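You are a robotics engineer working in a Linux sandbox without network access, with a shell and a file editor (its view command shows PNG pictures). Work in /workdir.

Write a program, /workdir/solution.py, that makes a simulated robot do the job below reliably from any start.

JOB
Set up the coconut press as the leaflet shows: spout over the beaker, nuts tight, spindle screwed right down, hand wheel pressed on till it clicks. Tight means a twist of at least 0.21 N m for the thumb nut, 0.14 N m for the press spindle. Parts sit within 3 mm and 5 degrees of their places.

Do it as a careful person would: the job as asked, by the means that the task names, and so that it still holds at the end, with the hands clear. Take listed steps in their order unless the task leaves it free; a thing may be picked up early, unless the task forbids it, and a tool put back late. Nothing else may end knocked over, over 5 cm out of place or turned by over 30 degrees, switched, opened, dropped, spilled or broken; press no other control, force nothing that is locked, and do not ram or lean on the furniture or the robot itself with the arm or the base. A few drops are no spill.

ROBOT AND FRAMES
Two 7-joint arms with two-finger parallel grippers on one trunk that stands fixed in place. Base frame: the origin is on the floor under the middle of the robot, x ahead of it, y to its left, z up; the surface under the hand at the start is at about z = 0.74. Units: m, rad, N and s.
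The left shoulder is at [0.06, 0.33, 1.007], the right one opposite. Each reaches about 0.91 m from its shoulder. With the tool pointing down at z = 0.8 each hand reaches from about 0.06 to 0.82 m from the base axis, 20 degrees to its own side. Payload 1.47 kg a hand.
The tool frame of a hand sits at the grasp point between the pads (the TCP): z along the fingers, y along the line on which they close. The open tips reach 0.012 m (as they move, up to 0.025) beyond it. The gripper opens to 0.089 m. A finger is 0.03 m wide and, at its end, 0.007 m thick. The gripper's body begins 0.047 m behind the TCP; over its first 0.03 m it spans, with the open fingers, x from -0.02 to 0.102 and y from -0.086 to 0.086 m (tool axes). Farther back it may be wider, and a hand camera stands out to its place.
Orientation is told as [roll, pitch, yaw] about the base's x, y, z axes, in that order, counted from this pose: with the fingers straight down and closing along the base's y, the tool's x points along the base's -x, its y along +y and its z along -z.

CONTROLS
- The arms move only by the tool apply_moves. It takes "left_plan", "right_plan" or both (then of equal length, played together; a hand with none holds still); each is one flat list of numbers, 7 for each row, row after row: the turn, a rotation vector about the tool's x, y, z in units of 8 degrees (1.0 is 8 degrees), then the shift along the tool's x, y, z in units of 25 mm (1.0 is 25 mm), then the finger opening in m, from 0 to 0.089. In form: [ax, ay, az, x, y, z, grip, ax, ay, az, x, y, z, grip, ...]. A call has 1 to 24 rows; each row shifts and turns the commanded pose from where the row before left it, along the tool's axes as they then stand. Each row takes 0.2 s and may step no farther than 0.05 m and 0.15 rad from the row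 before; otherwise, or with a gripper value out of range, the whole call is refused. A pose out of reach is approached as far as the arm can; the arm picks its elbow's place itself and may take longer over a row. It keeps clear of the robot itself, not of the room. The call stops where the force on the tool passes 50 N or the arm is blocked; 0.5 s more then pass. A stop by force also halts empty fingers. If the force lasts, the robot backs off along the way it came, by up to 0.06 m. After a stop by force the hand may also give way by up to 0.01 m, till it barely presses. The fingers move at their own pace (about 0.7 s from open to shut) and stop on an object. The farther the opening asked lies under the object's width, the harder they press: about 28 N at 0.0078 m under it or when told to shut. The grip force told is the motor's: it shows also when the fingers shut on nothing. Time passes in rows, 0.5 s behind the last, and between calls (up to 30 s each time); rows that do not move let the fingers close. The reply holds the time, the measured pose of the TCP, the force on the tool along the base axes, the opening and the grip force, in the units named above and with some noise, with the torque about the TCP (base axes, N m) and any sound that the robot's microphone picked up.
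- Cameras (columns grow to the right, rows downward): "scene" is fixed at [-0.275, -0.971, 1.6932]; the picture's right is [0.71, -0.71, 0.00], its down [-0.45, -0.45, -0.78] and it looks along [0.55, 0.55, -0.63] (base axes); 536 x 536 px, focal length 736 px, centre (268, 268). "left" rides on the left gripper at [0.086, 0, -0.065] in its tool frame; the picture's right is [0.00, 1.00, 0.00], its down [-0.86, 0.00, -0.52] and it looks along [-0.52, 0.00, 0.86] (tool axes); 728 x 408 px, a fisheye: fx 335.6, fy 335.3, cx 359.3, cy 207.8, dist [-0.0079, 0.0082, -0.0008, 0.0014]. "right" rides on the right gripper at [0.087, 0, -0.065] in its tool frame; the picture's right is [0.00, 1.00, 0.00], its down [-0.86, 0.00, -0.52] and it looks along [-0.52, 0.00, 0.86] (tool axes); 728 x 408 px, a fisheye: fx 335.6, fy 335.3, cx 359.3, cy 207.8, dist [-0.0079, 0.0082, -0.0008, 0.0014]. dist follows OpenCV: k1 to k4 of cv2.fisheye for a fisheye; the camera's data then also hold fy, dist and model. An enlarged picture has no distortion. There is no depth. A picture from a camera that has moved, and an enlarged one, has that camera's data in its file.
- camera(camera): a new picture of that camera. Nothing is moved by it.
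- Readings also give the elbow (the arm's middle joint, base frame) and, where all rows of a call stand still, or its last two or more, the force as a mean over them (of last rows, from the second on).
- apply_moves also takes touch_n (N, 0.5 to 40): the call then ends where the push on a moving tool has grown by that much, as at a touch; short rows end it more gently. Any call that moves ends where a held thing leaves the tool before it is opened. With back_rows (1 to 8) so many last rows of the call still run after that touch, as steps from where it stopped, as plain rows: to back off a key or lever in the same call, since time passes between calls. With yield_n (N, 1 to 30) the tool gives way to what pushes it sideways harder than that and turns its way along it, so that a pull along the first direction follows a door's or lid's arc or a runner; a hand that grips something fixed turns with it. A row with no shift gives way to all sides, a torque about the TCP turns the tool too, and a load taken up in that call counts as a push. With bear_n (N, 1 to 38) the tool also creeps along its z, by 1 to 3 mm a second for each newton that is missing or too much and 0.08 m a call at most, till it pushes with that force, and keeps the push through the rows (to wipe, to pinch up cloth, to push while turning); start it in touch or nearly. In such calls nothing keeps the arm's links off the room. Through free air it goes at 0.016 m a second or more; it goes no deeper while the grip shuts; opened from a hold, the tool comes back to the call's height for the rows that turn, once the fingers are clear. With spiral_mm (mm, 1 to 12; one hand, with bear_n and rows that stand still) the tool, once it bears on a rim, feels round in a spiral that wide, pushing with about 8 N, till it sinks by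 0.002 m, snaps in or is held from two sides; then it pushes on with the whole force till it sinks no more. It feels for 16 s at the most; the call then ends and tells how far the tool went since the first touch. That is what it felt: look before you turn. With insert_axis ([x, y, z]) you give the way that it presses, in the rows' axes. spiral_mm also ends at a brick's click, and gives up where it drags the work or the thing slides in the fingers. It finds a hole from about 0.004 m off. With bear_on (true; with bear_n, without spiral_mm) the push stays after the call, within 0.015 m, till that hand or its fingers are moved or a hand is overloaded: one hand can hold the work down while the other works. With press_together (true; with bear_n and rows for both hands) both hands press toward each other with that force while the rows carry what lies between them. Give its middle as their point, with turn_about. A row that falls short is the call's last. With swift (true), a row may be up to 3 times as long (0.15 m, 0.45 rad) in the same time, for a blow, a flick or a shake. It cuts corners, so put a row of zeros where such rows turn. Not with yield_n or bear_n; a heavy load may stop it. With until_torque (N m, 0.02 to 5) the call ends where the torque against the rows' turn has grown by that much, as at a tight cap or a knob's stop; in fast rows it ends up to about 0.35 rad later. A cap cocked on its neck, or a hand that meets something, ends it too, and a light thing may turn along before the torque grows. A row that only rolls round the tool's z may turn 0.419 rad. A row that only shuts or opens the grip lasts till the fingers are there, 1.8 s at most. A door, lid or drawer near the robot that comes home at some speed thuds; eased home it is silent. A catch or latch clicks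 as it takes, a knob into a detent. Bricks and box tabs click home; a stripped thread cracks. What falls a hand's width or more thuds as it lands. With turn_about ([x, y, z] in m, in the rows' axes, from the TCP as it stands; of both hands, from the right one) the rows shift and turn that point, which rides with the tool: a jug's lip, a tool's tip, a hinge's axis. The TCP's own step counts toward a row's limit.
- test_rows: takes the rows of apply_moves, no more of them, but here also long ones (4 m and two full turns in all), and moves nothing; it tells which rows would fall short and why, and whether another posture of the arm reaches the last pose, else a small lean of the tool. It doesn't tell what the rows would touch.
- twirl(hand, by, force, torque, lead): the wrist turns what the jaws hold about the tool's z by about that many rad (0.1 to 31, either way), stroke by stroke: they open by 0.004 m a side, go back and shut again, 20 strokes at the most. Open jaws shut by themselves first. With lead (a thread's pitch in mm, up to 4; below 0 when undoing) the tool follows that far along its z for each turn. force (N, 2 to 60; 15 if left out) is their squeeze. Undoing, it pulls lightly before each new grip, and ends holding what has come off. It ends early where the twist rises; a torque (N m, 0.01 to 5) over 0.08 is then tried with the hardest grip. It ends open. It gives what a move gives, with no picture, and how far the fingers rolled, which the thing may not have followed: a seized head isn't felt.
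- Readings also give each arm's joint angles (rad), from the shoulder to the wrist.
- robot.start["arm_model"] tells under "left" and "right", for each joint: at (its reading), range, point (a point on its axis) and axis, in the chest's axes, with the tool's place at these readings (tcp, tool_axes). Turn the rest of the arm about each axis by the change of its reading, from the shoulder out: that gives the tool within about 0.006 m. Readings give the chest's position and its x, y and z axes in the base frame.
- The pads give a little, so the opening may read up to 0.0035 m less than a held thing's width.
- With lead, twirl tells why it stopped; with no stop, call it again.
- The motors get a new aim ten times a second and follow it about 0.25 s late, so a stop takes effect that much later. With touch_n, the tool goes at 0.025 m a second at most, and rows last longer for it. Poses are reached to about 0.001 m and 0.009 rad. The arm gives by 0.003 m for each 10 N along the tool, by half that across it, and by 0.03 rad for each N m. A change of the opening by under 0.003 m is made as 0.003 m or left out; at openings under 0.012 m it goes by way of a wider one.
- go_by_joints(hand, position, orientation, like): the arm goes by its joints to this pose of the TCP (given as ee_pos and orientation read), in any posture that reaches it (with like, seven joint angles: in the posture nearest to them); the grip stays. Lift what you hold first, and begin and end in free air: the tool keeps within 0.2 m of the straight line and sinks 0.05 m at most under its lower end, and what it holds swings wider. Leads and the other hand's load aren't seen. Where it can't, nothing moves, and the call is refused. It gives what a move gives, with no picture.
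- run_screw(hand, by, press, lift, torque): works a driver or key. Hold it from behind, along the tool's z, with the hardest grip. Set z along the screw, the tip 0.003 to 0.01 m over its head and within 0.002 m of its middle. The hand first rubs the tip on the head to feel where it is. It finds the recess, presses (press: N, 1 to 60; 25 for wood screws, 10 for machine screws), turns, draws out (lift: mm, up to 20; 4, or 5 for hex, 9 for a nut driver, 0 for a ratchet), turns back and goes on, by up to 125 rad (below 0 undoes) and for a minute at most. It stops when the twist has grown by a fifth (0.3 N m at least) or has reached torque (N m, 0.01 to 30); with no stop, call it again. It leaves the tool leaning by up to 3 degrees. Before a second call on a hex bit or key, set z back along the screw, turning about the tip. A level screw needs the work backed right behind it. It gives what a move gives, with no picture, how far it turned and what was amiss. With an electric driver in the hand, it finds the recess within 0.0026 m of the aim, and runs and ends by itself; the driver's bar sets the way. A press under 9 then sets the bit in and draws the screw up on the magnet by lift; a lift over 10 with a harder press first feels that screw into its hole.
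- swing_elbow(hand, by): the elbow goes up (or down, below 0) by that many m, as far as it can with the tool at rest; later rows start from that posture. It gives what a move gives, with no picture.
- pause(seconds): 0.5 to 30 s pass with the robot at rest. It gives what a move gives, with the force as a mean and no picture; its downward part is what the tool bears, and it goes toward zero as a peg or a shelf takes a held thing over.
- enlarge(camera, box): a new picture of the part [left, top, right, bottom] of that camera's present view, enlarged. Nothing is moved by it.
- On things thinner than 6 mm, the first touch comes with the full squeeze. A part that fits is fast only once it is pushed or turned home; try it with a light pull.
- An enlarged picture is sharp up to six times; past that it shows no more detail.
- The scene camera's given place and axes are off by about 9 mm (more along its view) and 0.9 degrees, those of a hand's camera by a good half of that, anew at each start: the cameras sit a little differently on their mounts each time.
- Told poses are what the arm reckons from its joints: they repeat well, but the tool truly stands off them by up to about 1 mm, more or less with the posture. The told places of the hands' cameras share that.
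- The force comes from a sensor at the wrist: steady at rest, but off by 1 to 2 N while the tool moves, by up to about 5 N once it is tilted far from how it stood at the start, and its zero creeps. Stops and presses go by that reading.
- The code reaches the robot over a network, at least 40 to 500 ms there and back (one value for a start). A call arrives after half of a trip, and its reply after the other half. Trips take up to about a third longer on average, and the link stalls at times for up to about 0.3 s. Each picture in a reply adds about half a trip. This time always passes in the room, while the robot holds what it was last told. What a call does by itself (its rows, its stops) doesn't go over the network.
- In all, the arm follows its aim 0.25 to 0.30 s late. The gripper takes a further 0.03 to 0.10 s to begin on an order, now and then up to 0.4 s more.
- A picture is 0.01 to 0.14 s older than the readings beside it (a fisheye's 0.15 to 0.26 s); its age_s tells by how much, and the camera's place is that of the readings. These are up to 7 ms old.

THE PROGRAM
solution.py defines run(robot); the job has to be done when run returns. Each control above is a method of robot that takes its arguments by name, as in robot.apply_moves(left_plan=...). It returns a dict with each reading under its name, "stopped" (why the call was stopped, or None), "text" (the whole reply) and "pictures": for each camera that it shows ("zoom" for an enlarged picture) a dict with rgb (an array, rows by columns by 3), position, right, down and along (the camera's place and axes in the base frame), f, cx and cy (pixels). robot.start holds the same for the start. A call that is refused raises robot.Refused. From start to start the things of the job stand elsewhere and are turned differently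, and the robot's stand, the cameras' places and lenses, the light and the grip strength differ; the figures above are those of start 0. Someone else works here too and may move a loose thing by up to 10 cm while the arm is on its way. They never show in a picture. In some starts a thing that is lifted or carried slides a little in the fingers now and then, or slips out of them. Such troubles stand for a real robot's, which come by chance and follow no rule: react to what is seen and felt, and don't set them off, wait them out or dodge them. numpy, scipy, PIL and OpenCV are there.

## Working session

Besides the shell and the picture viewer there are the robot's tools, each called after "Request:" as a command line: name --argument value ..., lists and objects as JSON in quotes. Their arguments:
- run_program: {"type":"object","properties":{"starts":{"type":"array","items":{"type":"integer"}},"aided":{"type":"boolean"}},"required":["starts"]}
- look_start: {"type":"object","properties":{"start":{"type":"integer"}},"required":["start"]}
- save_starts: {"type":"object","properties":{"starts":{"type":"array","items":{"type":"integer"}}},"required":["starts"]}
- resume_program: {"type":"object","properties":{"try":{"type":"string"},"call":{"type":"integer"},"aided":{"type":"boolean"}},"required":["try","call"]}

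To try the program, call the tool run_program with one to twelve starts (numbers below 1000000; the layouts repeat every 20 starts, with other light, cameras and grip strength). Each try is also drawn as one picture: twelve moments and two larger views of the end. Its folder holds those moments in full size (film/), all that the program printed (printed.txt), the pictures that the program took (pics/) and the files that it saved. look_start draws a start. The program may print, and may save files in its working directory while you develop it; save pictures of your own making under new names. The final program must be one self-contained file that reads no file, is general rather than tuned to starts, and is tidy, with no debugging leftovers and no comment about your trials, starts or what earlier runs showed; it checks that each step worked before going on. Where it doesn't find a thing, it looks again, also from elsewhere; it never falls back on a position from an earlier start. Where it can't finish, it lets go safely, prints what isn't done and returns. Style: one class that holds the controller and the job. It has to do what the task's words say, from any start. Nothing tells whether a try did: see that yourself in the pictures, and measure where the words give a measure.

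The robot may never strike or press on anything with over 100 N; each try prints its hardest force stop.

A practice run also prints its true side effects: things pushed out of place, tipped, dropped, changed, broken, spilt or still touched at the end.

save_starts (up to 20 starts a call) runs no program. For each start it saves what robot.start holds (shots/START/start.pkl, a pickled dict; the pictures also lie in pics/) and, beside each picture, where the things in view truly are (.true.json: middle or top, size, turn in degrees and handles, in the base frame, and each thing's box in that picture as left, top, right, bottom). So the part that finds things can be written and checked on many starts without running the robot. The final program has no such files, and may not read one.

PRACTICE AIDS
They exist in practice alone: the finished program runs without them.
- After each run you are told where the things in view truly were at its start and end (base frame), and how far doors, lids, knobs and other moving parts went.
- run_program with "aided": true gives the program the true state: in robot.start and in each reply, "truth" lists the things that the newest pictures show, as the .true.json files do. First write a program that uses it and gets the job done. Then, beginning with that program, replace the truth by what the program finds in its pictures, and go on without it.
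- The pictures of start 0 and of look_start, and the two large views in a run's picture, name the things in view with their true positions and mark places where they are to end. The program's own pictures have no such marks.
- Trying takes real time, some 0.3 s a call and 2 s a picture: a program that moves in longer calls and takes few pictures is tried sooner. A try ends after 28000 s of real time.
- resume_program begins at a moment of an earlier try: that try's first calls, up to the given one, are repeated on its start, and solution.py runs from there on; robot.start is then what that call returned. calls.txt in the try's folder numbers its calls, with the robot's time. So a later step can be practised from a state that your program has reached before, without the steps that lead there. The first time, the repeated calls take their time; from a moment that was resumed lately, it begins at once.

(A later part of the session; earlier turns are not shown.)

View /workdir/m.png

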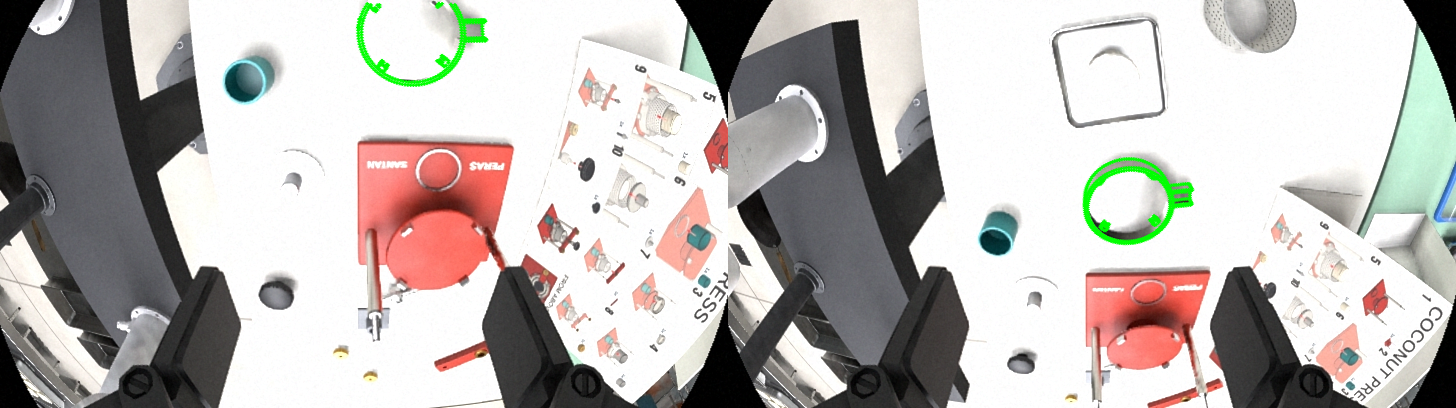

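```bash
cd /workdir && wc -l src/*.py && cat src/c_vision.py
```

```text
  262 src/a_geom.py
  142 src/b_shapes.py
  539 src/c_vision.py
  149 src/d_arm.py
  178 src/e_motion.py
  218 src/f_seeing.py
   93 src/g_plan.py
  301 src/h_job.py
 1882 total

# ------------------------------------------------------------------------------- pictures

def camera_pose(picture):
    pose = shift(*picture["position"])
    axes = np.column_stack([picture["right"], picture["down"], picture["along"]])
    pose[:3, :3] = Rotation.from_matrix(axes).as_matrix()
    return pose


def find_edges(rgb):
    """A picture's gradients and, for each pixel, the nearest edge's distance and direction."""
    smooth = 100 * np.log(cv2.GaussianBlur(np.float32(rgb), (0, 0), 1.0) + 40)
    gx, gy = (cv2.Sobel(smooth, cv2.CV_32F, *order, scale=1 / 8) for order in ((1, 0), (0, 1)))
    size = np.hypot(gx, gy).max(2)
    floor = max(0.55, 2.2 * np.percentile(size[size > 1e-3], 35))
    thin = cv2.Canny(np.int16(gx * 100), np.int16(gy * 100), 100 * floor, 190 * floor,
                     L2gradient=True)
    direction = ((gx + 1j * gy) ** 2).sum(2)
    direction /= np.abs(direction) + 1e-9
    gap, nearest = ndimage.distance_transform_edt(thin == 0, return_indices=True)
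    return SimpleNamespace(gx=gx, gy=gy, floor=floor, gap=np.float32(gap),
                           direction=direction[tuple(nearest)])


def make_view(picture, pose, blockers=()):
    """A picture with its lens, its camera's pose and the solids known to be in front of it."""
    fisheye = picture.get("model") == "fisheye"
    return SimpleNamespace(
        rgb=np.asarray(picture["rgb"]), edges=find_edges(picture["rgb"]),
        pose=pose, blockers=list(blockers),
        focal=np.array([picture["f"], picture.get("fy", picture["f"])]),
        centre=np.array([picture["cx"], picture["cy"]]) - 0.5,
        distortion=np.asarray(picture["dist"]) if fisheye else None)


def behind(views, solids):
    return [SimpleNamespace(**{**vars(view), "blockers": view.blockers + solids})
            for view in views]


def project(view, points):
    local = (np.asarray(points) - view.pose[:3, 3]) @ view.pose[:3, :3]
    if view.distortion is None:
        flat = local[..., :2] / np.maximum(local[..., 2:], 1e-4)
    else:
        radius = np.linalg.norm(local[..., :2], axis=-1, keepdims=True) + 1e-12
        angle = np.arctan2(radius, local[..., 2:])
        bent = angle * np.polyval([*view.distortion[::-1], 1], angle ** 2)
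        flat = local[..., :2] / radius * bent
    return flat * view.focal + view.centre


def on_plane(view, pixels, z):
    """Where the rays of pixels meet a level plane, as complex numbers x + iy."""
    flat = (pixels - view.centre) / view.focal
    ahead = np.ones(len(flat))
    if view.distortion is not None:
        bent = np.linalg.norm(flat, axis=1) + 1e-9
        ahead = bent / np.tan(bent / np.polyval([*view.distortion[::-1], 1], bent ** 2))
    rays, eye = np.c_[flat, ahead] @ view.pose[:3, :3].T, view.pose[:3, 3]
    return (eye + rays * (z - eye[2]) / np.minimum(rays[:, 2:], -1e-3)) @ [1, 1j, 0]


def in_picture(view, pixels, margin=3):
    size = np.array(view.rgb.shape[1::-1])
    return ((pixels >= margin) & (pixels <= size - 1 - margin)).all(-1)


def frame_around(view, solids):
    """A square part of the picture that holds some solids; None if it is too wide to enlarge."""
    size = np.array(view.rgb.shape[1::-1])
    pixels = project(view, edge_points(solids)).clip(0, size)
    side = int(np.clip(np.ptp(pixels, axis=0).max() + 70, 180, size[1]))
    corner = np.clip((pixels.min(0) + pixels.max(0) - side) / 2, 0, size - side).astype(int)
    farthest = np.linalg.norm((np.abs(corner + side / 2 - view.centre) + side / 2) / view.focal)
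    return np.r_[corner, corner + side].tolist() if farthest < 61 * DEG else None


def sample(image, pixels):
    grid = np.asarray(pixels, np.float32).reshape(len(pixels), -1, 2)
    values = cv2.remap(image, grid, None, cv2.INTER_LINEAR, borderMode=cv2.BORDER_REPLICATE)
    return values.reshape(*np.shape(pixels)[:-1], *image.shape[2:])


def visible_outline(view, shape, pose, spacing):
    """The points and directions of a part's outline that the view shows, in the part's frame."""
    eye = view.pose[:3, 3]
    own_eye = apply(inverse(pose), eye)
    points, tangents = outline([solid for solid in shape if solid.drawn], own_eye, spacing)
    world = apply(pose, points)
    keep = in_picture(view, project(view, world)) & ~hidden_by(shape, points, own_eye)
    keep[keep] = ~hidden_by(view.blockers, world[keep], eye)
    return points[keep], tangents[keep]


def project_outline(view, poses, points, tangents):
    """Pixels and unit normals (as complex numbers) of an outline, for one pose or many."""
    axes, origin = np.swapaxes(poses[..., :3, :3], -1, -2), poses[..., None, :3, 3]
    pixels = project(view, points @ axes + origin)
    along = project(view, (points + 0.1 * MM * tangents) @ axes + origin) - pixels
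    normals = along[..., 1] - 1j * along[..., 0]
    return pixels, normals / (np.abs(normals) + 1e-12)


def pixel_size(view, pose):
    """The length that a pixel spans at a pose."""
    local = apply(inverse(view.pose), pose[:3, 3])
    depth = local[2] if view.distortion is None else np.linalg.norm(local)
    return max(depth, 0.02) / view.focal[0]


def edge_support(view, poses, points, tangents, tolerance):
    """For each pose, how many points of an outline lie on edges that run the same way."""
    edges = view.edges
    width, scores = max(1.0, tolerance / pixel_size(view, poses[len(poses) // 2])), []
    for chunk in np.array_split(poses, 1 + len(poses) * len(points) // 200000):
        pixels, normals = project_outline(view, chunk, points, tangents)
        inside = in_picture(view, pixels)
        column, row = np.moveaxis(np.rint(pixels * inside[..., None]).astype(int), -1, 0)
        aligned = (edges.direction[row, column] * np.conj(normals) ** 2).real
        near = np.exp(-0.5 * (edges.gap[row, column] / width) ** 2)
        scores.append((aligned * aligned * aligned * near * inside).sum(1))
    return np.concatenate(scores)


def match(views, shape, poses, tolerance, spacing=2.5 * MM):
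    """For each of some neighbouring poses, the share of the outline that lies on edges."""
    poses = np.asarray(poses)
    middle, support, total = poses[len(poses) // 2], np.zeros(len(poses)), 0.02 / spacing
    weights = np.array([pixel_size(view, middle) for view in views]) ** -4.0
    for view, weight in zip(views, weights / weights.max(initial=0)):
        points, tangents = visible_outline(view, shape, middle, spacing)
        support += weight * edge_support(view, poses, points, tangents, tolerance)
        total += weight * len(points)
    return support / total


def edge_offsets(view, pixels, normals, reach):
    """How far along its normal each pixel is from the likeliest edge; NaN where none is."""
    edges = view.edges
    steps = np.arange(-np.ceil(reach) - 1, np.ceil(reach) + 1.1, 0.5)
    unit = np.c_[normals.real, normals.imag]
    probes = pixels[:, None] + steps[:, None] * unit[:, None]
    gx, gy = sample(edges.gx, probes), sample(edges.gy, probes)
    nx, ny = unit.T[:, :, None, None]
    across = ndimage.gaussian_filter1d(np.linalg.norm(gx * nx + gy * ny, axis=2), 1.0, axis=1)
    along = np.linalg.norm(gx * ny - gy * nx, axis=2)[:, 1:-1]
    before, here, after = across[:, :-2], across[:, 1:-1], across[:, 2:]
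    peaks = (here > before) & (here >= after) & (here > 1.5 * edges.floor) & (here > 1.5 * along)
    merit = peaks * here ** 0.3 * np.exp(-(steps[1:-1] / reach) ** 2)
    best = np.arange(len(pixels)), merit.argmax(1)
    bend = np.minimum((before - 2 * here + after)[best], -1e-9)
    offsets = steps[1:-1][best[1]] + 0.25 * (before - after)[best] / bend
    return np.where(merit[best] > 0, offsets, np.nan)


def align(views, shape, poses_for, spread, reaches, start=0.0):
    """The parameters that lay a shape's outline on the edges of all views.

    poses_for turns parameters into the shape's pose in each view; spread says how far each
    parameter may be expected to lie from zero; reaches are the search widths, round by round.
    """
    spread = np.asarray(spread, float)
    values = start / spread
    for reach in reaches:
        poses = poses_for(values * spread)
        varied = [poses_for((values + 0.01 * step) * spread) for step in np.eye(len(spread))]
        slopes, misses, widths = [], [], []
        for index, (view, pose) in enumerate(zip(views, poses)):
            points, tangents = visible_outline(view, shape, pose, 2.5 * pixel_size(view, pose))
            if len(points) == 0:
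                continue
            pixels, normals = project_outline(view, pose, points, tangents)
            width = max(1.5, reach / pixel_size(view, pose))
            offsets = edge_offsets(view, pixels, normals, width)
            found = np.isfinite(offsets)
            moved = np.array([project(view, apply(other[index], points)) for other in varied])
            slope = ((moved - pixels) * np.c_[normals.real, normals.imag]).sum(2).T / 0.01
            slopes.append(slope[found])
            misses.append(offsets[found])
            widths.append(np.full(found.sum(), width))
        if not slopes:
            break
        slope, miss, width = np.vstack(slopes), np.concatenate(misses), np.concatenate(widths)
        change = np.zeros(len(spread))
        for _ in range(6):
            weight = 1 / (width ** 2 + (3 * (miss - slope @ change)) ** 2)
            change = np.linalg.solve(slope.T * weight @ slope + np.eye(len(spread)),
                                     slope.T * weight @ miss - values)
        values += change
    return values * spread


def best_nearby(views, shape, guesses, span, step):
    """The best of some guesses, each tried at every step within a span around it."""
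    count = round(span / step)
    offsets = np.array([shift(x * step, y * step) for x, y in
                        itertools.product(range(-count, count + 1), repeat=2)])
    poses = [offsets @ guess for guess in guesses]
    scores = [match(views, shape, some, 0.6 * step, max(step, 2.5 * MM)) for some in poses]
    return np.concatenate(poses)[np.argmax(scores)]


def best_turn(views, shape, pose):
    """A round part's pose, turned about its axis to where its corners lie on edges."""
    corners = [SimpleNamespace(**{**vars(solid), "drawn": not solid.round}) for solid in shape]
    poses = np.array([pose @ turn(z=yaw * DEG) for yaw in np.arange(0, 360, 0.5)])
    scores = [match(views, corners, some, 0.7 * MM) for some in np.split(poses, 24)]
    return poses[np.argmax(scores)]


def settle(views, shape, pose, spread, reach=3 * MM):
    """A pose fitted to the edges, and its score; spread is in mm and degrees, in base axes."""
    centre = shift(*(pose @ shape[0].frame)[:3, 3])
    free = np.flatnonzero(spread)

    def poses_for(values):
        step = np.zeros(6)
        step[free] = values
        return [centre @ nudge(step) @ inverse(centre) @ pose] * max(1, len(views))

    spread = (np.array(spread) * np.repeat([MM, DEG], 3))[free]
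    fitted = poses_for(align(views, shape, poses_for, spread, np.geomspace(reach, 0.6 * MM, 6)))[0]
    return fitted, match(views, shape, [fitted], 0.7 * MM)[0]


def settle_in_hand(view, shape, tool, hold, squash):
    """A held part's pose in the tool frame, and its score: it may have sunk, or even swivelled.

    squash is the share of its width by which the fingers press a soft part in.
    """
    pads = shift(z=15 * MM)

    def hold_for(values):
        return pads @ nudge(values[:6]) @ inverse(pads) @ hold @ turn(z=values[6])

    def poses_for(values):
        return [tool @ np.diag([1, 1 - squash * (1 + values[7]), 1, 1]) @ hold_for(values)]

    def fit(sideways, pitches, play, give):
        slides = np.array([[x * MM, 0, z * MM, 0, pitch * DEG, 0, 0, 0] for x in sideways
                           for z in range(-12, 13, 2) for pitch in pitches])
        scores = match([view], shape, [poses_for(slide)[0] for slide in slides], 1.2 * MM)
        spread = [play, MM, 3 * MM, 0.003, 20 * play, 0.01, 0.02, give]
        values = align([view], shape, poses_for, spread, np.geomspace(2.5 * MM, 0.5 * MM, 7),
                       slides[scores.argmax()])
        return hold_for(values), match([view], shape, poses_for(values), 0.7 * MM)[0]

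    sunk = fit([0], [0], 0.05 * MM, 0.2)
    swivelled = fit(range(-8, 9, 2), range(-15, 16, 3), 5 * MM, 0.005)
    return swivelled if swivelled[1] > 1.3 * sunk[1] else sunk


def calibrate(views, base):
    """A hand camera's offset from its told pose, and the base's pose, from views all round it."""
    spread = np.array([5 * MM, 5 * MM, 0.02, *[4 * MM] * 3, *[0.008] * 3])
    shape = SHAPES["base"]

    def poses_for(values):
        return [view.pose @ inverse(view.pose @ nudge(values[3:])) @ base
                @ standing(*values[:2], 0, values[2]) for view in views]

    def score(values):
        return np.mean([match([view], shape, [pose], 0.7 * MM)
                        for view, pose in zip(views, poses_for(values))])

    def misses(values):
        offsets = (poses_for(values * spread) - seen)[:, :3, 3]
        return np.r_[(offsets / [MM, MM, 6 * MM]).ravel(), values]

    heights = [raised(base, z * MM) for z in (-10, 0, 10)]
    seen = np.array([best_nearby([view], shape, heights, 20 * MM, 2 * MM) for view in views])
    rough = least_squares(misses, np.zeros(9)).x * spread
    fits = [align(views, shape, poses_for, spread, np.geomspace(reach, 0.6 * MM, 8), rough)
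            for reach in (2.5 * MM, 5 * MM)]
    best = max(fits, key=score)
    return nudge(best[3:]), base @ standing(*best[:2], 0, best[2]), score(best)


# -------------------------------------------------------------------------- finding parts

CELL = 0.003
GRID = np.mgrid[0.18:0.95:CELL, -0.87:0.87:CELL]
COLOURS = {
    "red": lambda hue, rich, light: (np.cos(hue - 2 * DEG) > 0.96) & (rich > 0.38),
    "teal": lambda hue, rich, light: (np.cos(hue - 180 * DEG) > 0.8) & (rich > 0.35),
    "brass": lambda hue, rich, light: (np.cos(hue - 45 * DEG) > 0.92) & (rich > 0.28),
    "black": lambda hue, rich, light: (light < 0.6) & (rich < 0.45),
    "pale": lambda hue, rich, light: (light > 0.6) & (rich < 0.35),
}
PAINT = {"bar": "red", "beaker": "teal", "nut": "brass", "wheel": "black", "cake": "pale"}
YAWS = {"holder": range(0, 90, 6), "dish": range(0, 90, 3), "bar": (-2, 0, 2)}
YAW_STEPS = {"bar": 5, "pan": 90}
LEVEL, FREE = (3, 3, 0, 0, 0, 3), (3, 3, 3, 5, 5, 5)
STANDING = ("bar", "pan", "basket", "plate", "wheel", "beaker", "cake", "first nut", "second nut",
            "holder")


def least_score(name):
    """The share of a thing's outline that a close view shows at the least, if the pose is right."""
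    return {"bar": 0.53, "beaker": 0.45, "basket": 0.42, "plate": 0.4, "nut": 0.34, "pan": 0.26,
            "spindle": 0.17}.get(kind(name), 0.3)


def chance_score(name):
    """The share of a thing's outline that may lie on edges where the thing is not."""
    return {"bar": 0.36, "pan": 0.26, "spindle": 0.125}.get(name, 0.3)


def exposure(views, shape):
    """How far a fit can be trusted, from 0 to 1: less where over half of the shape is hidden."""
    hidden = [hidden_by(view.blockers, edge_points(shape), view.pose[:3, 3]) for view in views]
    return min(1, 2 - 2 * np.mean(hidden))


def colour_mask(view, colour):
    smooth = cv2.GaussianBlur(np.float32(view.rgb), (0, 0), 1.0) + 3
    hue, rich, light = cv2.split(cv2.cvtColor(smooth, cv2.COLOR_RGB2HSV))
    return np.float32(COLOURS[colour](hue * DEG, rich, light / np.percentile(light, 75)))


def silhouette(view, solids):
    mask = np.zeros(view.rgb.shape[:2], np.uint8)
    for solid in solids:
        pixels = project(view, edge_points([solid]))
        if in_picture(view, pixels).any():
            cv2.fillConvexPoly(mask, cv2.convexHull(np.int32(pixels.clip(-5000, 5000))), 1)
    return mask


def showing(views, pose):
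    """The three nearest of the views that have a place in their picture."""
    views = [view for view in views if in_picture(view, project(view, pose[:3, 3]))]
    return sorted(views, key=lambda view: pixel_size(view, pose))[:3]


def table_map(views, images, height):
    """The views' images, laid on the grid at a height above the table and blended."""
    points = np.c_[GRID[0].ravel(), GRID[1].ravel(), np.full(GRID[0].size, TABLE_Z + height)]
    total, weights = 0, 0.02
    for view, image in zip(views, images):
        eye, pixels = view.pose[:3, 3], project(view, points).reshape(*GRID[0].shape, 2)
        steep = ((eye[2] - TABLE_Z) / np.linalg.norm(points - eye, axis=1)) ** 8
        free = sample(cv2.dilate(silhouette(view, view.blockers), np.ones((5, 5))), pixels) == 0
        weight = steep.reshape(free.shape) * in_picture(view, pixels) * free
        total, weights = total + weight * sample(image, pixels), weights + weight
    return np.float32(total / weights)


def peaks_of(scores, count):
    cells = np.argwhere((scores == ndimage.maximum_filter(scores, 9)) & (scores > 1e-3))
    return sorted(map(tuple, cells), key=lambda cell: -scores[cell])[:count]


def patches_like(table, shape, yaws, count):
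    """The poses at which a map is high within a shape's level section and low around it."""
    offsets = np.mgrid[-55:56, -55:56, 0:1].reshape(3, -1).T * CELL
    scores = []
    for yaw in yaws:
        beyond = distance_to(placed(shape, turn(z=yaw * DEG)), offsets).reshape(111, 111)
        inside, border = beyond < 0, (beyond > CELL) & (beyond < 0.02)
        scores.append(cv2.filter2D(table, -1, inside / inside.sum() - border / border.sum(),
                                   borderType=cv2.BORDER_CONSTANT))
    best = np.argmax(scores, 0)
    return [standing(GRID[0][cell], GRID[1][cell], yaw=yaws[best[cell]] * DEG)
            for cell in peaks_of(np.max(scores, 0), count)]


def red_slabs(views, slab, count):
    """Likely poses, but for half turns, of a red box that lies on the table."""
    red = table_map(views, [colour_mask(view, "red") for view in views], 2 * slab.half[2])
    return patches_like(red, placed([slab], inverse(slab.frame)), range(0, 180, 3), count)


def lying(place, height=11.5, tilt=LYING):
    """The pose of the spindle with its middle at a height over a place on the table."""
    return place @ shift(z=height * MM) @ turn(y=tilt * DEG) @ shift(z=-36.5 * MM)


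def glittering_spots(views, count):
    """Likely places of the lying spindle: it is full of fine detail, unlike the table."""
    detail = []
    for view in views:
        edges = view.edges
        bend = cv2.Sobel(edges.gx.mean(2), -1, 1, 0) + cv2.Sobel(edges.gy.mean(2), -1, 0, 1)
        blur = MM * view.focal[0] / (view.pose[2, 3] - TABLE_Z)
        sharp = cv2.GaussianBlur(np.float32(np.abs(bend) > 8 * edges.floor), (0, 0), blur)
        detail.append(np.minimum(1.5 * sharp, 1))
    busy = table_map(views, detail, 12 * MM)
    long_lines = np.maximum(*[cv2.morphologyEx(cv2.dilate(busy, None), cv2.MORPH_OPEN,
                                               np.ones(size)) for size in ((1, 35), (35, 1))])
    plain = placed([*SHAPES["spindle"][:2], tube(7, 0, 43)], lying(np.eye(4), 0, 90))
    return patches_like(np.maximum(busy - long_lines, 0), plain, range(0, 360, 10), count)


def ring_centres(views, shape, height, count):
    """Likely poses of a round part: every edge votes for the centres of the rims it may be on."""
    votes = np.zeros(GRID[0].shape)
    for view in views:
        rows, columns = np.nonzero((view.edges.gap == 0) & (silhouette(view, view.blockers) == 0))
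        along = 1j * np.sqrt(view.edges.direction[rows, columns])
        pixels = np.c_[columns, rows]
        for solid in [solid for solid in shape[:2] if solid.round and solid.drawn]:
            z = TABLE_Z + height + solid.frame[2, 3] + solid.half[2] - solid.bevel / 2
            points = on_plane(view, pixels, z)
            steps = on_plane(view, pixels + np.c_[along.real, along.imag], z) - points + 1e-12
            for radius, side in itertools.product(
                    {solid.half[0] - solid.bevel / 2, solid.bore} - {0}, (1j, -1j)):
                centres = points + side * radius * steps / np.abs(steps)
                cells = np.rint((np.c_[centres.real, centres.imag] - GRID[:, 0, 0]) / CELL)
                cells = cells[((cells >= 0) & (cells < votes.shape)).all(1)]
                np.add.at(votes, tuple(cells.astype(int).T), 1)
    around = ndimage.gaussian_filter(votes, 4)
    scores = (ndimage.gaussian_filter(votes, 0.8) - around) / np.sqrt(around + 1)
    return [standing(GRID[0][cell], GRID[1][cell], TABLE_Z + height)
            for cell in peaks_of(scores, count)]


def find_base(views):
    """The base's pose and score: the red foot gives its place, the edges its quarter turn."""
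    found = [(None, 0)]
    for slab in red_slabs(views, FOOT[0], 1):
        guesses = [slab @ turn(z=(quarter + slight) * DEG) @ shift(y=-FOOT[0].frame[1, 3])
                   for quarter in (0, 90, 180, 270) for slight in (-3, 0, 3)]
        near = showing(views, slab)
        pose = best_nearby(near, SHAPES["base"], guesses, 12 * MM, 4 * MM)
        found.append(settle(near, SHAPES["base"], pose, LEVEL, 5 * MM))
    return found[-1]


def find_leaflet(views):
    """The pose of the leaflet's board, which faces the robot from the back of the table."""
    points, tangents = outline(SHAPES["leaflet"], np.zeros(3), 25 * MM)

    def best(poses):
        support = sum(edge_support(view, np.array(poses), points, tangents, 3 * MM)
                      for view in views)
        return poses[support.argmax()]

    rough = best([standing(x, y, yaw=yaw * DEG) for x in np.arange(0.5, 0.9, 0.006)
                  for y in np.arange(-0.3, 0.31, 0.1) for yaw in np.arange(-24, 25, 1.5)])
    return best([rough @ standing(x * MM, y * MM, 0, yaw * DEG) for y in range(-300, 301, 4)
                 for x in (-4, 0, 4) for yaw in (-1, 0, 1)])


def paint_share(view, what, pose):
    """How well the colour at a pose suits a kind of thing, from 0.4 to 1."""
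    if what not in PAINT:
        return 1
    area = silhouette(view, placed(SHAPES[what], pose))
    return min(1, 0.4 + 2 * cv2.mean(colour_mask(view, PAINT[what]), area)[0])


def refine(views, what, guess, spread=LEVEL):
    """A thing's pose near a guess, and its score by edges and colour."""
    pose, score = settle(views, SHAPES[what], guess, spread)
    if what == "pan":
        pose, score = settle(views, SHAPES[what], best_turn(views, SHAPES[what], pose), spread, MM)
    return pose, score * paint_share(views[0], what, pose)


def find_standing(views, what):
    """The pose and score of the likeliest thing of a kind that stands on the table."""
    shape, found = SHAPES[what], [(None, 0)]
    guesses = (red_slabs(views, shape[1], 2) if what == "bar" else
               ring_centres(views, shape, 4 * MM * (what == "cake"), 6))
    for guess in guesses:
        near = showing(views, guess)
        if near and distance_to(near[0].blockers, apply(guess, [[0, 0, 8 * MM]])) > 7 * MM:
            turned = [guess @ turn(z=yaw * DEG) for yaw in YAWS.get(what, [0])]
            found.append(refine(near, what, best_nearby(near, shape, turned, 4 * MM, 2 * MM)))
    return max(found, key=lambda fit: fit[1])


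def ways_to_rest(what, place, tilt, step):
    """The poses of a part that is tipped by an angle and rests on a place, turned step by step."""
    tipped = turn(x=tilt * DEG) @ shift(z=-SHAPES[what][0].frame[2, 3])
    tipped = raised(tipped, -lowest(placed(SHAPES[what], tipped)))
    alike = tilt % 180 == 0 and what not in ("bar", "pan")
    return [place @ turn(z=yaw * DEG) @ tipped for yaw in range(0, 360, 360 if alike else step)]


def likely_spots(views, what, last, radius):
    """Where a part may have come to rest, whichever way up, within a radius of its last pose."""
    shape, solids, found = SHAPES[what], views[0].blockers, []
    for x, y in GRID[:, ::12, ::12].reshape(2, -1).T:
        place = standing(x, y)
        near = showing(views, place)[:2] if apart(place, last) < radius else []
        for tilt in RESTING_TILTS[what] if near else []:
            guesses = ways_to_rest(what, at_height(place, floor_under(solids, x, y)), tilt,
                                   YAW_STEPS.get(what, 18))
            pose = best_nearby(near, shape, guesses, 18 * MM, 4.5 * MM)
            found.append((pose, match(near, shape, [pose], 2.5 * MM)[0], near))
    found = [refine(near, what, pose) for pose, _, near in sorted(found, key=lambda f: -f[1])[:20]]
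    spots = []
    for pose, score in sorted(found, key=lambda fit: -fit[1]):
        spot = standing(*(pose @ shape[0].frame)[:2, 3])
        if (score > 0.2 and all(apart(spot, other) > 0.015 for other in spots)
                and not overlaps(placed(shape, pose), solids)):
            spots.append(spot)
    return glittering_spots(views, 2) + spots[:2] if what == "spindle" else spots[:3]


def find_fallen(views, what, spot):
    """A part's pose and score in enlarged views of a spot; it may lean on something there."""
    def explained(fit):
        shown = sum(len(visible_outline(view, shape, fit[0], MM)[0]) for view in views)
        return (fit[1] - 0.3) * shown

    shape, solids, found = SHAPES[what], views[0].blockers, []
    around = complex(*spot[:2, 3]) + np.r_[0, 0.02 * np.exp(1j * np.arange(6))]
    floors = {floor_under(solids, point.real, point.imag) for point in around}
    for floor, tilt in itertools.product(floors, RESTING_TILTS[what]):
        for askew in (0, -15, 15, -30, 30):
            if 0 <= tilt + askew <= 180:
                guesses = ways_to_rest(what, at_height(spot, floor), tilt + askew,
                                       4 if what == "bar" else 15)
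                guess = best_nearby(views, shape, guesses, 12 * MM, 2 * MM)
                leaning = settle(views, shape, guess, FREE, 6 * MM)[0]
                pose, score = refine(views, what, leaning, FREE)
                found += [(pose, 0.87 * score)] + [refine(views, what, guess)] * (askew == 0)
    found = [fit for fit in found if is_resting(placed(shape, fit[0]), solids)]
    return max(found, key=explained, default=(None, 0))


def find_spindle(views):
    """The lying spindle's pose and score in enlarged views; either end may lie on something."""
    shape, found = SHAPES["spindle"], [(None, 0)]
    for spot, flip, propped in itertools.product(
            glittering_spots(views, 1), (0, 180), ((), (16, 74), (13.5, 88))):
        guesses = [lying(spot @ turn(z=(flip + yaw) * DEG), *propped) for yaw in range(-9, 10, 3)]
        if propped and clearance(placed(shape, guesses[3]), views[0].blockers) > 8 * MM:
            continue
        pose = best_nearby(views, shape, guesses, 8 * MM, MM)
        pose, score = settle(views, shape, pose, LEVEL, 1.5 * MM)
        if not propped or clearance(placed(shape, raised(pose, -3 * MM)), views[0].blockers) < -MM:
            found.append((pose, score))
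    return max(found, key=lambda fit: fit[1])
```

```bash
cd /workdir && cat src/e_motion.py
```

```text
# --------------------------------------------------------------------------------- the job

SURVEY_LINES = (0.5, 0.4, 0.58)
WIDE_SURVEY = (0.78, 0.56, 0.34, 0.12)
TOUCH = 4
SEATED = 2.5 * MM
LEEWAY = {"cake": 2 * MM, "nut": 5 * MM, "spindle": 5 * MM}  # A thread centres its part itself.
SEARCH = [0j, *[radius * MM * np.exp(2j * np.pi * index / count)
                for radius, count in ((1.1, 6), (2.2, 10)) for index in range(count)]]
RELAY_COST = 2.5
MOST_LEAN = 65
ATTEMPTS, MOVES = 6, 5


class Trouble(Exception):
    """A step went wrong and is worth another try."""


class DeadEnd(Exception):
    """The job can't go on."""


class CoconutPress:
    """The controller and the job. One hand works at a time while the other waits at its side."""

    def __init__(self, robot):
        self.robot = robot
        self.state = robot.start
        self.arms = {hand: describe_arm(robot.start, hand) for hand in HANDS}
        self.hand = "left"
        self.load = None
        self.poses = {}
        self.offsets = {part.parent: np.zeros(2) for part in PARTS.values()}
        self.unsure = {"spindle"}
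        self.fitted = []
        self.shunned = []
        self.table = None
        self.heard = ""

    # ------------------------------------------------------------------------- moving

    @property
    def arm(self):
        return self.arms[self.hand]

    @property
    def tool(self):
        return tool_pose(self.state, self.hand)

    def reading(self, what):
        return np.array(self.state[f"{self.hand}_{what}"])

    def solids(self, *without):
        return [solid for name, pose in self.poses.items() if name not in without
                for solid in placed(shape_of(name), pose)]

    def is_on_table(self, x, y):
        return cv2.pointPolygonTest(self.table, (x, y), False) > 0

    def carried(self, tool):
        return placed(shape_of(self.load.name), tool @ self.load.hold) if self.load else []

    def is_gripping(self):
        return self.reading("finger_force") > 0.55 and self.reading("finger_gap") > 1.5 * MM

    def is_holding(self):
        return (self.load and self.is_gripping()
                and abs(self.reading("finger_gap") - self.load.grasp.width) < 3.5 * MM)

    def has_reached(self, pose, within=0.01):
        return np.linalg.norm((self.tool - pose)[:3, 3]) < within

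    def track_aim(self, aim=None):
        """Keeps a Kalman estimate of the commanded pose, from which the next rows count."""
        arm, tool = self.arm, self.tool
        if aim is None or not self.has_reached(aim, 5 * MM):
            arm.aim, arm.doubt = tool, 4 * POSE_SCATTER
            return
        carry = np.eye(6)
        carry[:3, 3:] = np.cross((aim - arm.aim)[:3, 3], np.eye(3))
        doubt = carry @ arm.doubt @ carry.T + 0.02 * POSE_SCATTER
        gain = doubt @ inverse(doubt + POSE_SCATTER)
        step = gain @ np.r_[(tool - aim)[:3, 3], rotation_vector(tool @ inverse(aim))]
        arm.aim = shift(*aim[:3, 3]) @ nudge(step) @ shift(*-aim[:3, 3]) @ aim
        arm.doubt = doubt - gain @ doubt

    def follow(self, path, **options):
        """Moves through the poses of a path; tells whether it got to the end unstopped."""
        alarms = 0
        while path:
            poses, plan = path[:24], []
            for before, after in zip([self.arm.aim, *poses], poses):
                step = inverse(before) @ after
                plan += [*rotation_vector(step) / (8 * DEG), *step[:3, 3] / 0.025, self.arm.grip]
            options[f"{self.hand}_plan"] = np.round(plan, 6).tolist()
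            self.state = self.robot.apply_moves(**options)
            self.heard += self.state.get("heard") or ""
            stopped = self.state["stopped"]
            self.track_aim(None if stopped else poses[-1])
            if not stopped:
                path = path[24:] if self.has_reached(poses[-1]) else []
            elif "left the tool" in stopped and self.is_holding() and alarms < 4:
                alarms += 1
                path = path[np.argmin([np.linalg.norm(pose - self.tool) for pose in poses]):]
            else:
                return False
        return True

    def move(self, *waypoints, step=0.03, **options):
        path = path_through(self.arm, [self.arm.aim, *waypoints], step)
        return self.follow(path + path[-1:], **options)

    def go(self, *waypoints, step=0.03, within=0.01):
        """A move through free air, which has to arrive."""
        if not self.move(*waypoints, step=step):
            raise Trouble(self.state["stopped"])
        if waypoints and not self.has_reached(waypoints[-1], within):
            raise Trouble("the arm fell short of its aim")

    def detour(self, goal):
        """A tool pose by way of which the load passes around things rather than over them."""
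        load, peaks = edge_points(self.carried(np.eye(4))), edge_points(self.solids(), 0.012)
        start, end = (apply(tool, load.mean(0))[:2] for tool in (self.arm.aim, goal))
        width = np.linalg.norm(apply(goal, load)[:, :2] - end, axis=1).max() + 0.022
        offsets = [radius * np.array([np.cos(angle), np.sin(angle)])
                   for radius in (0.11, 0.18, 0.26) for angle in np.arange(0, 360, 15) * DEG]
        for offset in sorted([np.zeros(2), *offsets],
                             key=lambda by: ruggedness(peaks, (start, end + by, end), width)):
            via = shift(*offset) @ goal
            if not offset.any() or (self.is_on_table(*end + offset) and np.isfinite(
                    strain(self.arm, raised(via, 0.03), self.arm.grip, []))):
                return via

    def travel(self, goal):
        """Goes up, across and down, clear of everything; a load is kept as low as may be."""
        def clear_height(pose):
            for z in max(level, pose[2, 3]) + np.arange(0, 0.35, 0.01):
                tool = within_reach(arm, at_height(pose, z))
                moving = placed(hand, tool) + self.carried(tool)
                if z > REST_Z or min(lowest(moving) - TABLE_Z, clearance(moving, solids)) > 0.02:
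                    break
            return z

        arm, solids, hand = self.arm, self.solids(), fingers(self.arm.grip) + GRIPPER
        level = (min if self.load else max)(arm.aim[2, 3], goal[2, 3])
        corners = [arm.aim, self.detour(goal), goal] if self.load else [arm.aim, goal]
        way = path_through(arm, [at_height(pose, level) for pose in corners], 0.025)
        way = [arm.aim, *way[:-1], goal]
        least = ndimage.maximum_filter1d([clear_height(pose) for pose in way], 3)
        heights = np.minimum(np.maximum.accumulate(least), np.maximum.accumulate(least[::-1])[::-1])
        self.go(*column(arm, arm.aim, heights[0])[1:])
        self.go(*[within_reach(arm, at_height(pose, z)) for pose, z in zip(way, heights)][1:])
        self.go(*column(arm, goal, heights[-1])[-2::-1])

        self.arm.grip = opening
        self.follow([self.arm.aim])

    def use(self, hand):
        if hand != self.hand:
            self.rest()
            self.hand = hand

    def rest(self):
        self.go(*column(self.arm, self.arm.aim, REST_Z), within=np.inf)
        self.go(rest_pose(self.arm), within=np.inf)
        self.straighten()

    def straighten(self):
        """Brings the arm to its own side, with the elbow up and the wrist in mid range."""
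        rest = rest_pose(self.arm)
        angles = Rotation.from_matrix((rest @ turn(y=np.pi))[:3, :3]).as_euler("xyz")
        self.state = self.robot.go_by_joints(
            hand=self.hand, position=rest[:3, 3].tolist(), orientation=angles.tolist(),
            like=solve_arm(self.arm, rest)[0].tolist())
        self.track_aim()
```

```bash
cd /workdir && cat src/f_seeing.py
```

```text
    # ------------------------------------------------------------------------- seeing

    def look(self, solids=None):
        """A view from the working hand's camera, enlarged on some solids if that pays."""
        arm = self.arm
        self.state = self.robot.pause(seconds=0.5)
        arm.lens.pose = self.tool @ arm.mount @ arm.correction
        frame = solids and frame_around(arm.lens, solids)
        if frame:
            picture = self.robot.enlarge(camera=self.hand, box=frame)["pictures"]["zoom"]
        else:
            picture = self.robot.camera(camera=self.hand)["pictures"][self.hand]
        return make_view(picture, camera_pose(picture) @ arm.correction,
                         placed(fingers(self.reading("finger_gap")), self.tool))

    def look_from(self, pose, solids=None):
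        self.travel(pose)
        if self.arm.grip != OPEN:
            self.set_grip(OPEN)
        return self.look(solids)

    def survey(self, x, ys=(0.54, 0.33, 0.12)):
        """For each hand, views of its half of the table from a line across it."""
        views = {}
        for hand in sorted(HANDS, key=lambda other: other != self.hand):
            self.use(hand)
            side = self.arm.side
            poses = [pointing_down(x, side * y, 1.06, side * 90 * DEG) for y in ys]
            views[hand] = [self.look_from(within_reach(self.arm, pose)) for pose in poses]
        return views

    def calibrate_camera(self):
        """Measures how the working hand's camera sits on its mount; returns the change."""
        for rolls in ((150, 80, -80, -150), (-125, -45, 45, 125), (160, 100, 0, -100, -160)):
            base = self.poses["base"]
            foot, shape = base @ FOOT[0].frame, placed(SHAPES["base"], base)
            yaws = bearing(self.arm, foot[:3, 3]) + np.multiply(rolls, self.arm.side * DEG)
            views = [self.look_from(lookout(self.arm, foot, yaw, 0.05), shape) for yaw in yaws]
            change, base, score = calibrate(views, base)
            if score > 0.54:
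                self.arm.correction = self.arm.correction @ change
                self.poses["base"] = base
                return change
        raise Trouble("the base doesn't look as it should from all sides")

    def take_stock(self, x):
        """Finds everything on the table."""
        self.poses = {}
        survey = self.survey(x)
        views = [view for hand in survey for view in survey[hand]]
        base, score = find_base(views)
        if score < 0.2:
            raise Trouble("the base was not found")
        self.poses["base"] = base
        for hand in reversed(survey):
            self.use(hand)
            change = self.calibrate_camera()
            for view in survey[hand]:
                view.pose = view.pose @ change
        self.poses["leaflet"] = find_leaflet(views)
        for name in STANDING:
            if not self.find(name, views) and name in PARTS:
                raise Trouble(f"the {name} was not found")
        under = at_height(self.poses["cake"], TABLE_Z)
        self.poses["dish"] = best_nearby(
            showing(behind(views, self.solids()), under), SHAPES["dish"],
            [under @ turn(z=yaw * DEG) for yaw in YAWS["dish"]], 6 * MM, 3 * MM)
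        self.table = cv2.convexHull(np.float32([pose[:2, 3] for pose in self.poses.values()]))
        self.poses["spindle"] = lying(glittering_spots(behind(views, self.solids()), 1)[0])

    def find(self, name, views):
        """Seeks an upright thing in wide views, notes its pose and tells whether it is there."""
        pose, score = find_standing(behind(views, self.solids(name)), kind(name))
        found = score > 1.15 * chance_score(name)
        if found:
            self.poses[name] = pose
        return found

    def look_around(self, current):
        """Looks over the table again, in case the press or a part that waits has been moved."""
        views, known = sum(self.survey(SURVEY_LINES[0]).values(), []), self.poses["base"]
        base, score = find_base(views)
        if score > max(0.2, 1.5 * settle(showing(views, known), SHAPES["base"], known, LEVEL)[1]):
            for name in ("base", *self.fitted):
                self.poses[name] = base @ inverse(known) @ self.poses[name]
        for name in STANDING:
            if name not in (current, *self.fitted):
                self.find(name, views)

    def look_closely(self, spot, solids, yaws=(125, 235)):
        """Views of a spot from several sides, by a hand that gets there with ease."""
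        if self.arm.side * spot[1, 3] < -0.1:
            self.use("left" if spot[1, 3] > 0 else "right")
        return [self.look_from(lookout(self.arm, spot, heading(spot) + yaw * DEG), solids)
                for yaw in yaws]

    def inspect(self, name, spot):
        """How a part would lie at a spot, and the score for it being there."""
        solids, shape = self.solids(name), shape_of(name)
        spot = standing(*spot[:2, 3], floor_under(solids, *spot[:2, 3]), heading(spot))
        around = (placed(shape, lying(spot)) if name == "spindle" else
                  placed([tube(np.abs(edge_points(shape)).max() / MM, 0, 50)], spot))
        views = behind(self.look_closely(spot, around), solids)
        pose, score = find_fallen(views, kind(name), spot)
        if name == "spindle":
            pose, score = max((pose, score / 2), find_spindle(views), key=lambda fit: fit[1])
        return pose, score and score * exposure(views, placed(shape, pose))

    def find_again(self, name):
        """Seeks a part where it was last, then around there, then all over the table."""
        def searches():
            yield [last]
            views = self.look_closely(last, None, (0, 120, 240))
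            yield likely_spots(behind(views, self.solids(name)), kind(name), last, 0.17)
            for line in ((0.5,), (0.38, WIDE_SURVEY), (0.62, WIDE_SURVEY)):
                views = sum(self.survey(*line).values(), [])
                yield likely_spots(behind(views, self.solids(name)), kind(name), last, np.inf)

        last = standing(*apply(self.poses[name], edge_points(shape_of(name))).mean(0)[:2],
                        yaw=heading(self.poses[name]))
        demands, best = np.multiply((1.8, 1.4, 1.15, 1.15, 1.15), chance_score(name)), (None, 0)
        for spots, demand in zip(searches(), demands):
            for spot in spots:
                if best[1] <= demands[0]:
                    best = max(best, self.inspect(name, spot), key=lambda fit: fit[1])
            if best[1] > demand:
                self.poses[name] = best[0]
                return
        raise DeadEnd(f"the {name} is nowhere to be seen")

    def measure(self, name, view, span=4 * MM, spread=LEVEL, least=None):
        """Corrects the pose of a thing that should be about where it is known to be."""
        views = behind([view], self.solids(name) + self.carried(self.tool))
        shape, known = shape_of(name), self.poses[name]
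        fits = [settle(views, shape, guess, spread, 2 * MM)
                for guess in (known, best_nearby(views, shape, [known], span, MM))]
        pose, score = max(fits, key=lambda fit: fit[1])
        if name == "pan" and name not in self.fitted:
            pose, score = settle(views, shape, best_turn(views, shape, pose), spread, MM)
        if score < (least or least_score(name)):
            raise Trouble(f"the {name} is not where it was")
        self.poses[name] = pose
        return score

    def look_at(self, name):
        return self.look(placed(shape_of(name), self.poses[name]))

    def measure_hold(self, view):
        load = self.load
        shape, view = shape_of(load.name), behind([view], self.solids())[0]
        squash = 1 - self.reading("finger_gap") / 2 / shape[0].half[1] if load.name == "cake" else 0
        hold, score = settle_in_hand(view, shape, self.tool, load.hold, squash)
        if score < least_score(load.name):
            raise Trouble(f"the {load.name} doesn't sit in the fingers as it should")
        load.hold = hold
        return score

    def seat(self, name):
        """A part's place in its parent; a loose part makes up half of that one's offset."""
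        part = PARTS[name]
        return shift(*-self.offsets[part.parent] / 2) @ self.poses[part.parent] @ part.seat

    def note_offset(self, name):
        """Notes how far off the press's axis a part sits, so that errors don't add up above it."""
        self.offsets[name] = ((self.poses[name] - self.seat(name))[:2, 3]
                              + self.offsets[PARTS[name].parent] / 2)

    def sight_seat(self, name, span):
        """Measures the held part and its parent in one view, and returns the seat's pose.

        A view from the side is unsure of distances, so what was seen from above keeps its weight.
        """
        parent, seat = PARTS[name].parent, self.seat(name)
        known = self.poses[parent]
        view = self.look(placed(shape_of(name), seat) + placed(shape_of(parent), known)
                         + self.carried(self.tool))
        self.measure_hold(view)
        if lean(self.tool) < 40 * DEG:
            self.measure(parent, view, span)
            return self.seat(name)
        self.measure(parent, view, 5 * MM, (2, 2, 2, 0, 0, 1))
        seen, self.poses[parent] = self.seat(name), known
        sight = (seen - view.pose)[:3, 3]
        return shift(*0.6 * sight * (sight @ (seat - seen)[:3, 3]) / (sight @ sight)) @ seen

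    def sits_at(self, name, seats, views):
        """Whether views show a part level in one of some seats; notes its pose if they show it."""
        shape, views = shape_of(name), behind(views, self.solids(name))
        guess = best_nearby(views, shape, seats, (12 if name == "cake" else 4) * MM, MM)
        if name == "pan":
            guess = best_turn(views, shape, guess)
        pose, score = settle(views, shape, guess, LEVEL, 2 * MM)
        free, free_score = settle(views, shape, pose, FREE)
        askew = (name != "cake" and free_score > 1.15 * score
                 and (tilt_of(free) > 2.5 or abs((free - pose)[2, 3]) > SEATED))
        if (free_score if askew else score) < least_score(name):
            return False
        self.poses[name] = free if askew else pose
        self.unsure.discard(name)
        turned = name == "pan" and abs(heading(inverse(seats[0]) @ pose)) > 3 * DEG
        centred = apart(pose, seats[0]) < LEEWAY.get(kind(name), SEATED)
        return centred and not turned and not askew

    def is_seated(self, name, sunk=0.0):
        """Looks whether a part sits in its place and, where it seems not to, from two more sides.

        A threaded part is expected to have sunk by so much, but may sit anywhere on its thread.
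        """
        seat, thread = self.seat(name), PARTS[name].thread
        shape = placed(shape_of(name), raised(seat, -sunk))
        if apart(self.tool, seat) < 0.1 and self.sits_at(name, [raised(seat, -sunk)],
                                                         [self.look(shape)]):
            return True
        self.unsure.add(name)
        depths = np.linspace(0, thread.travel, 15) if thread else [0]
        return self.sits_at(name, [raised(seat, -depth) for depth in depths],
                            self.look_closely(seat, shape))
```

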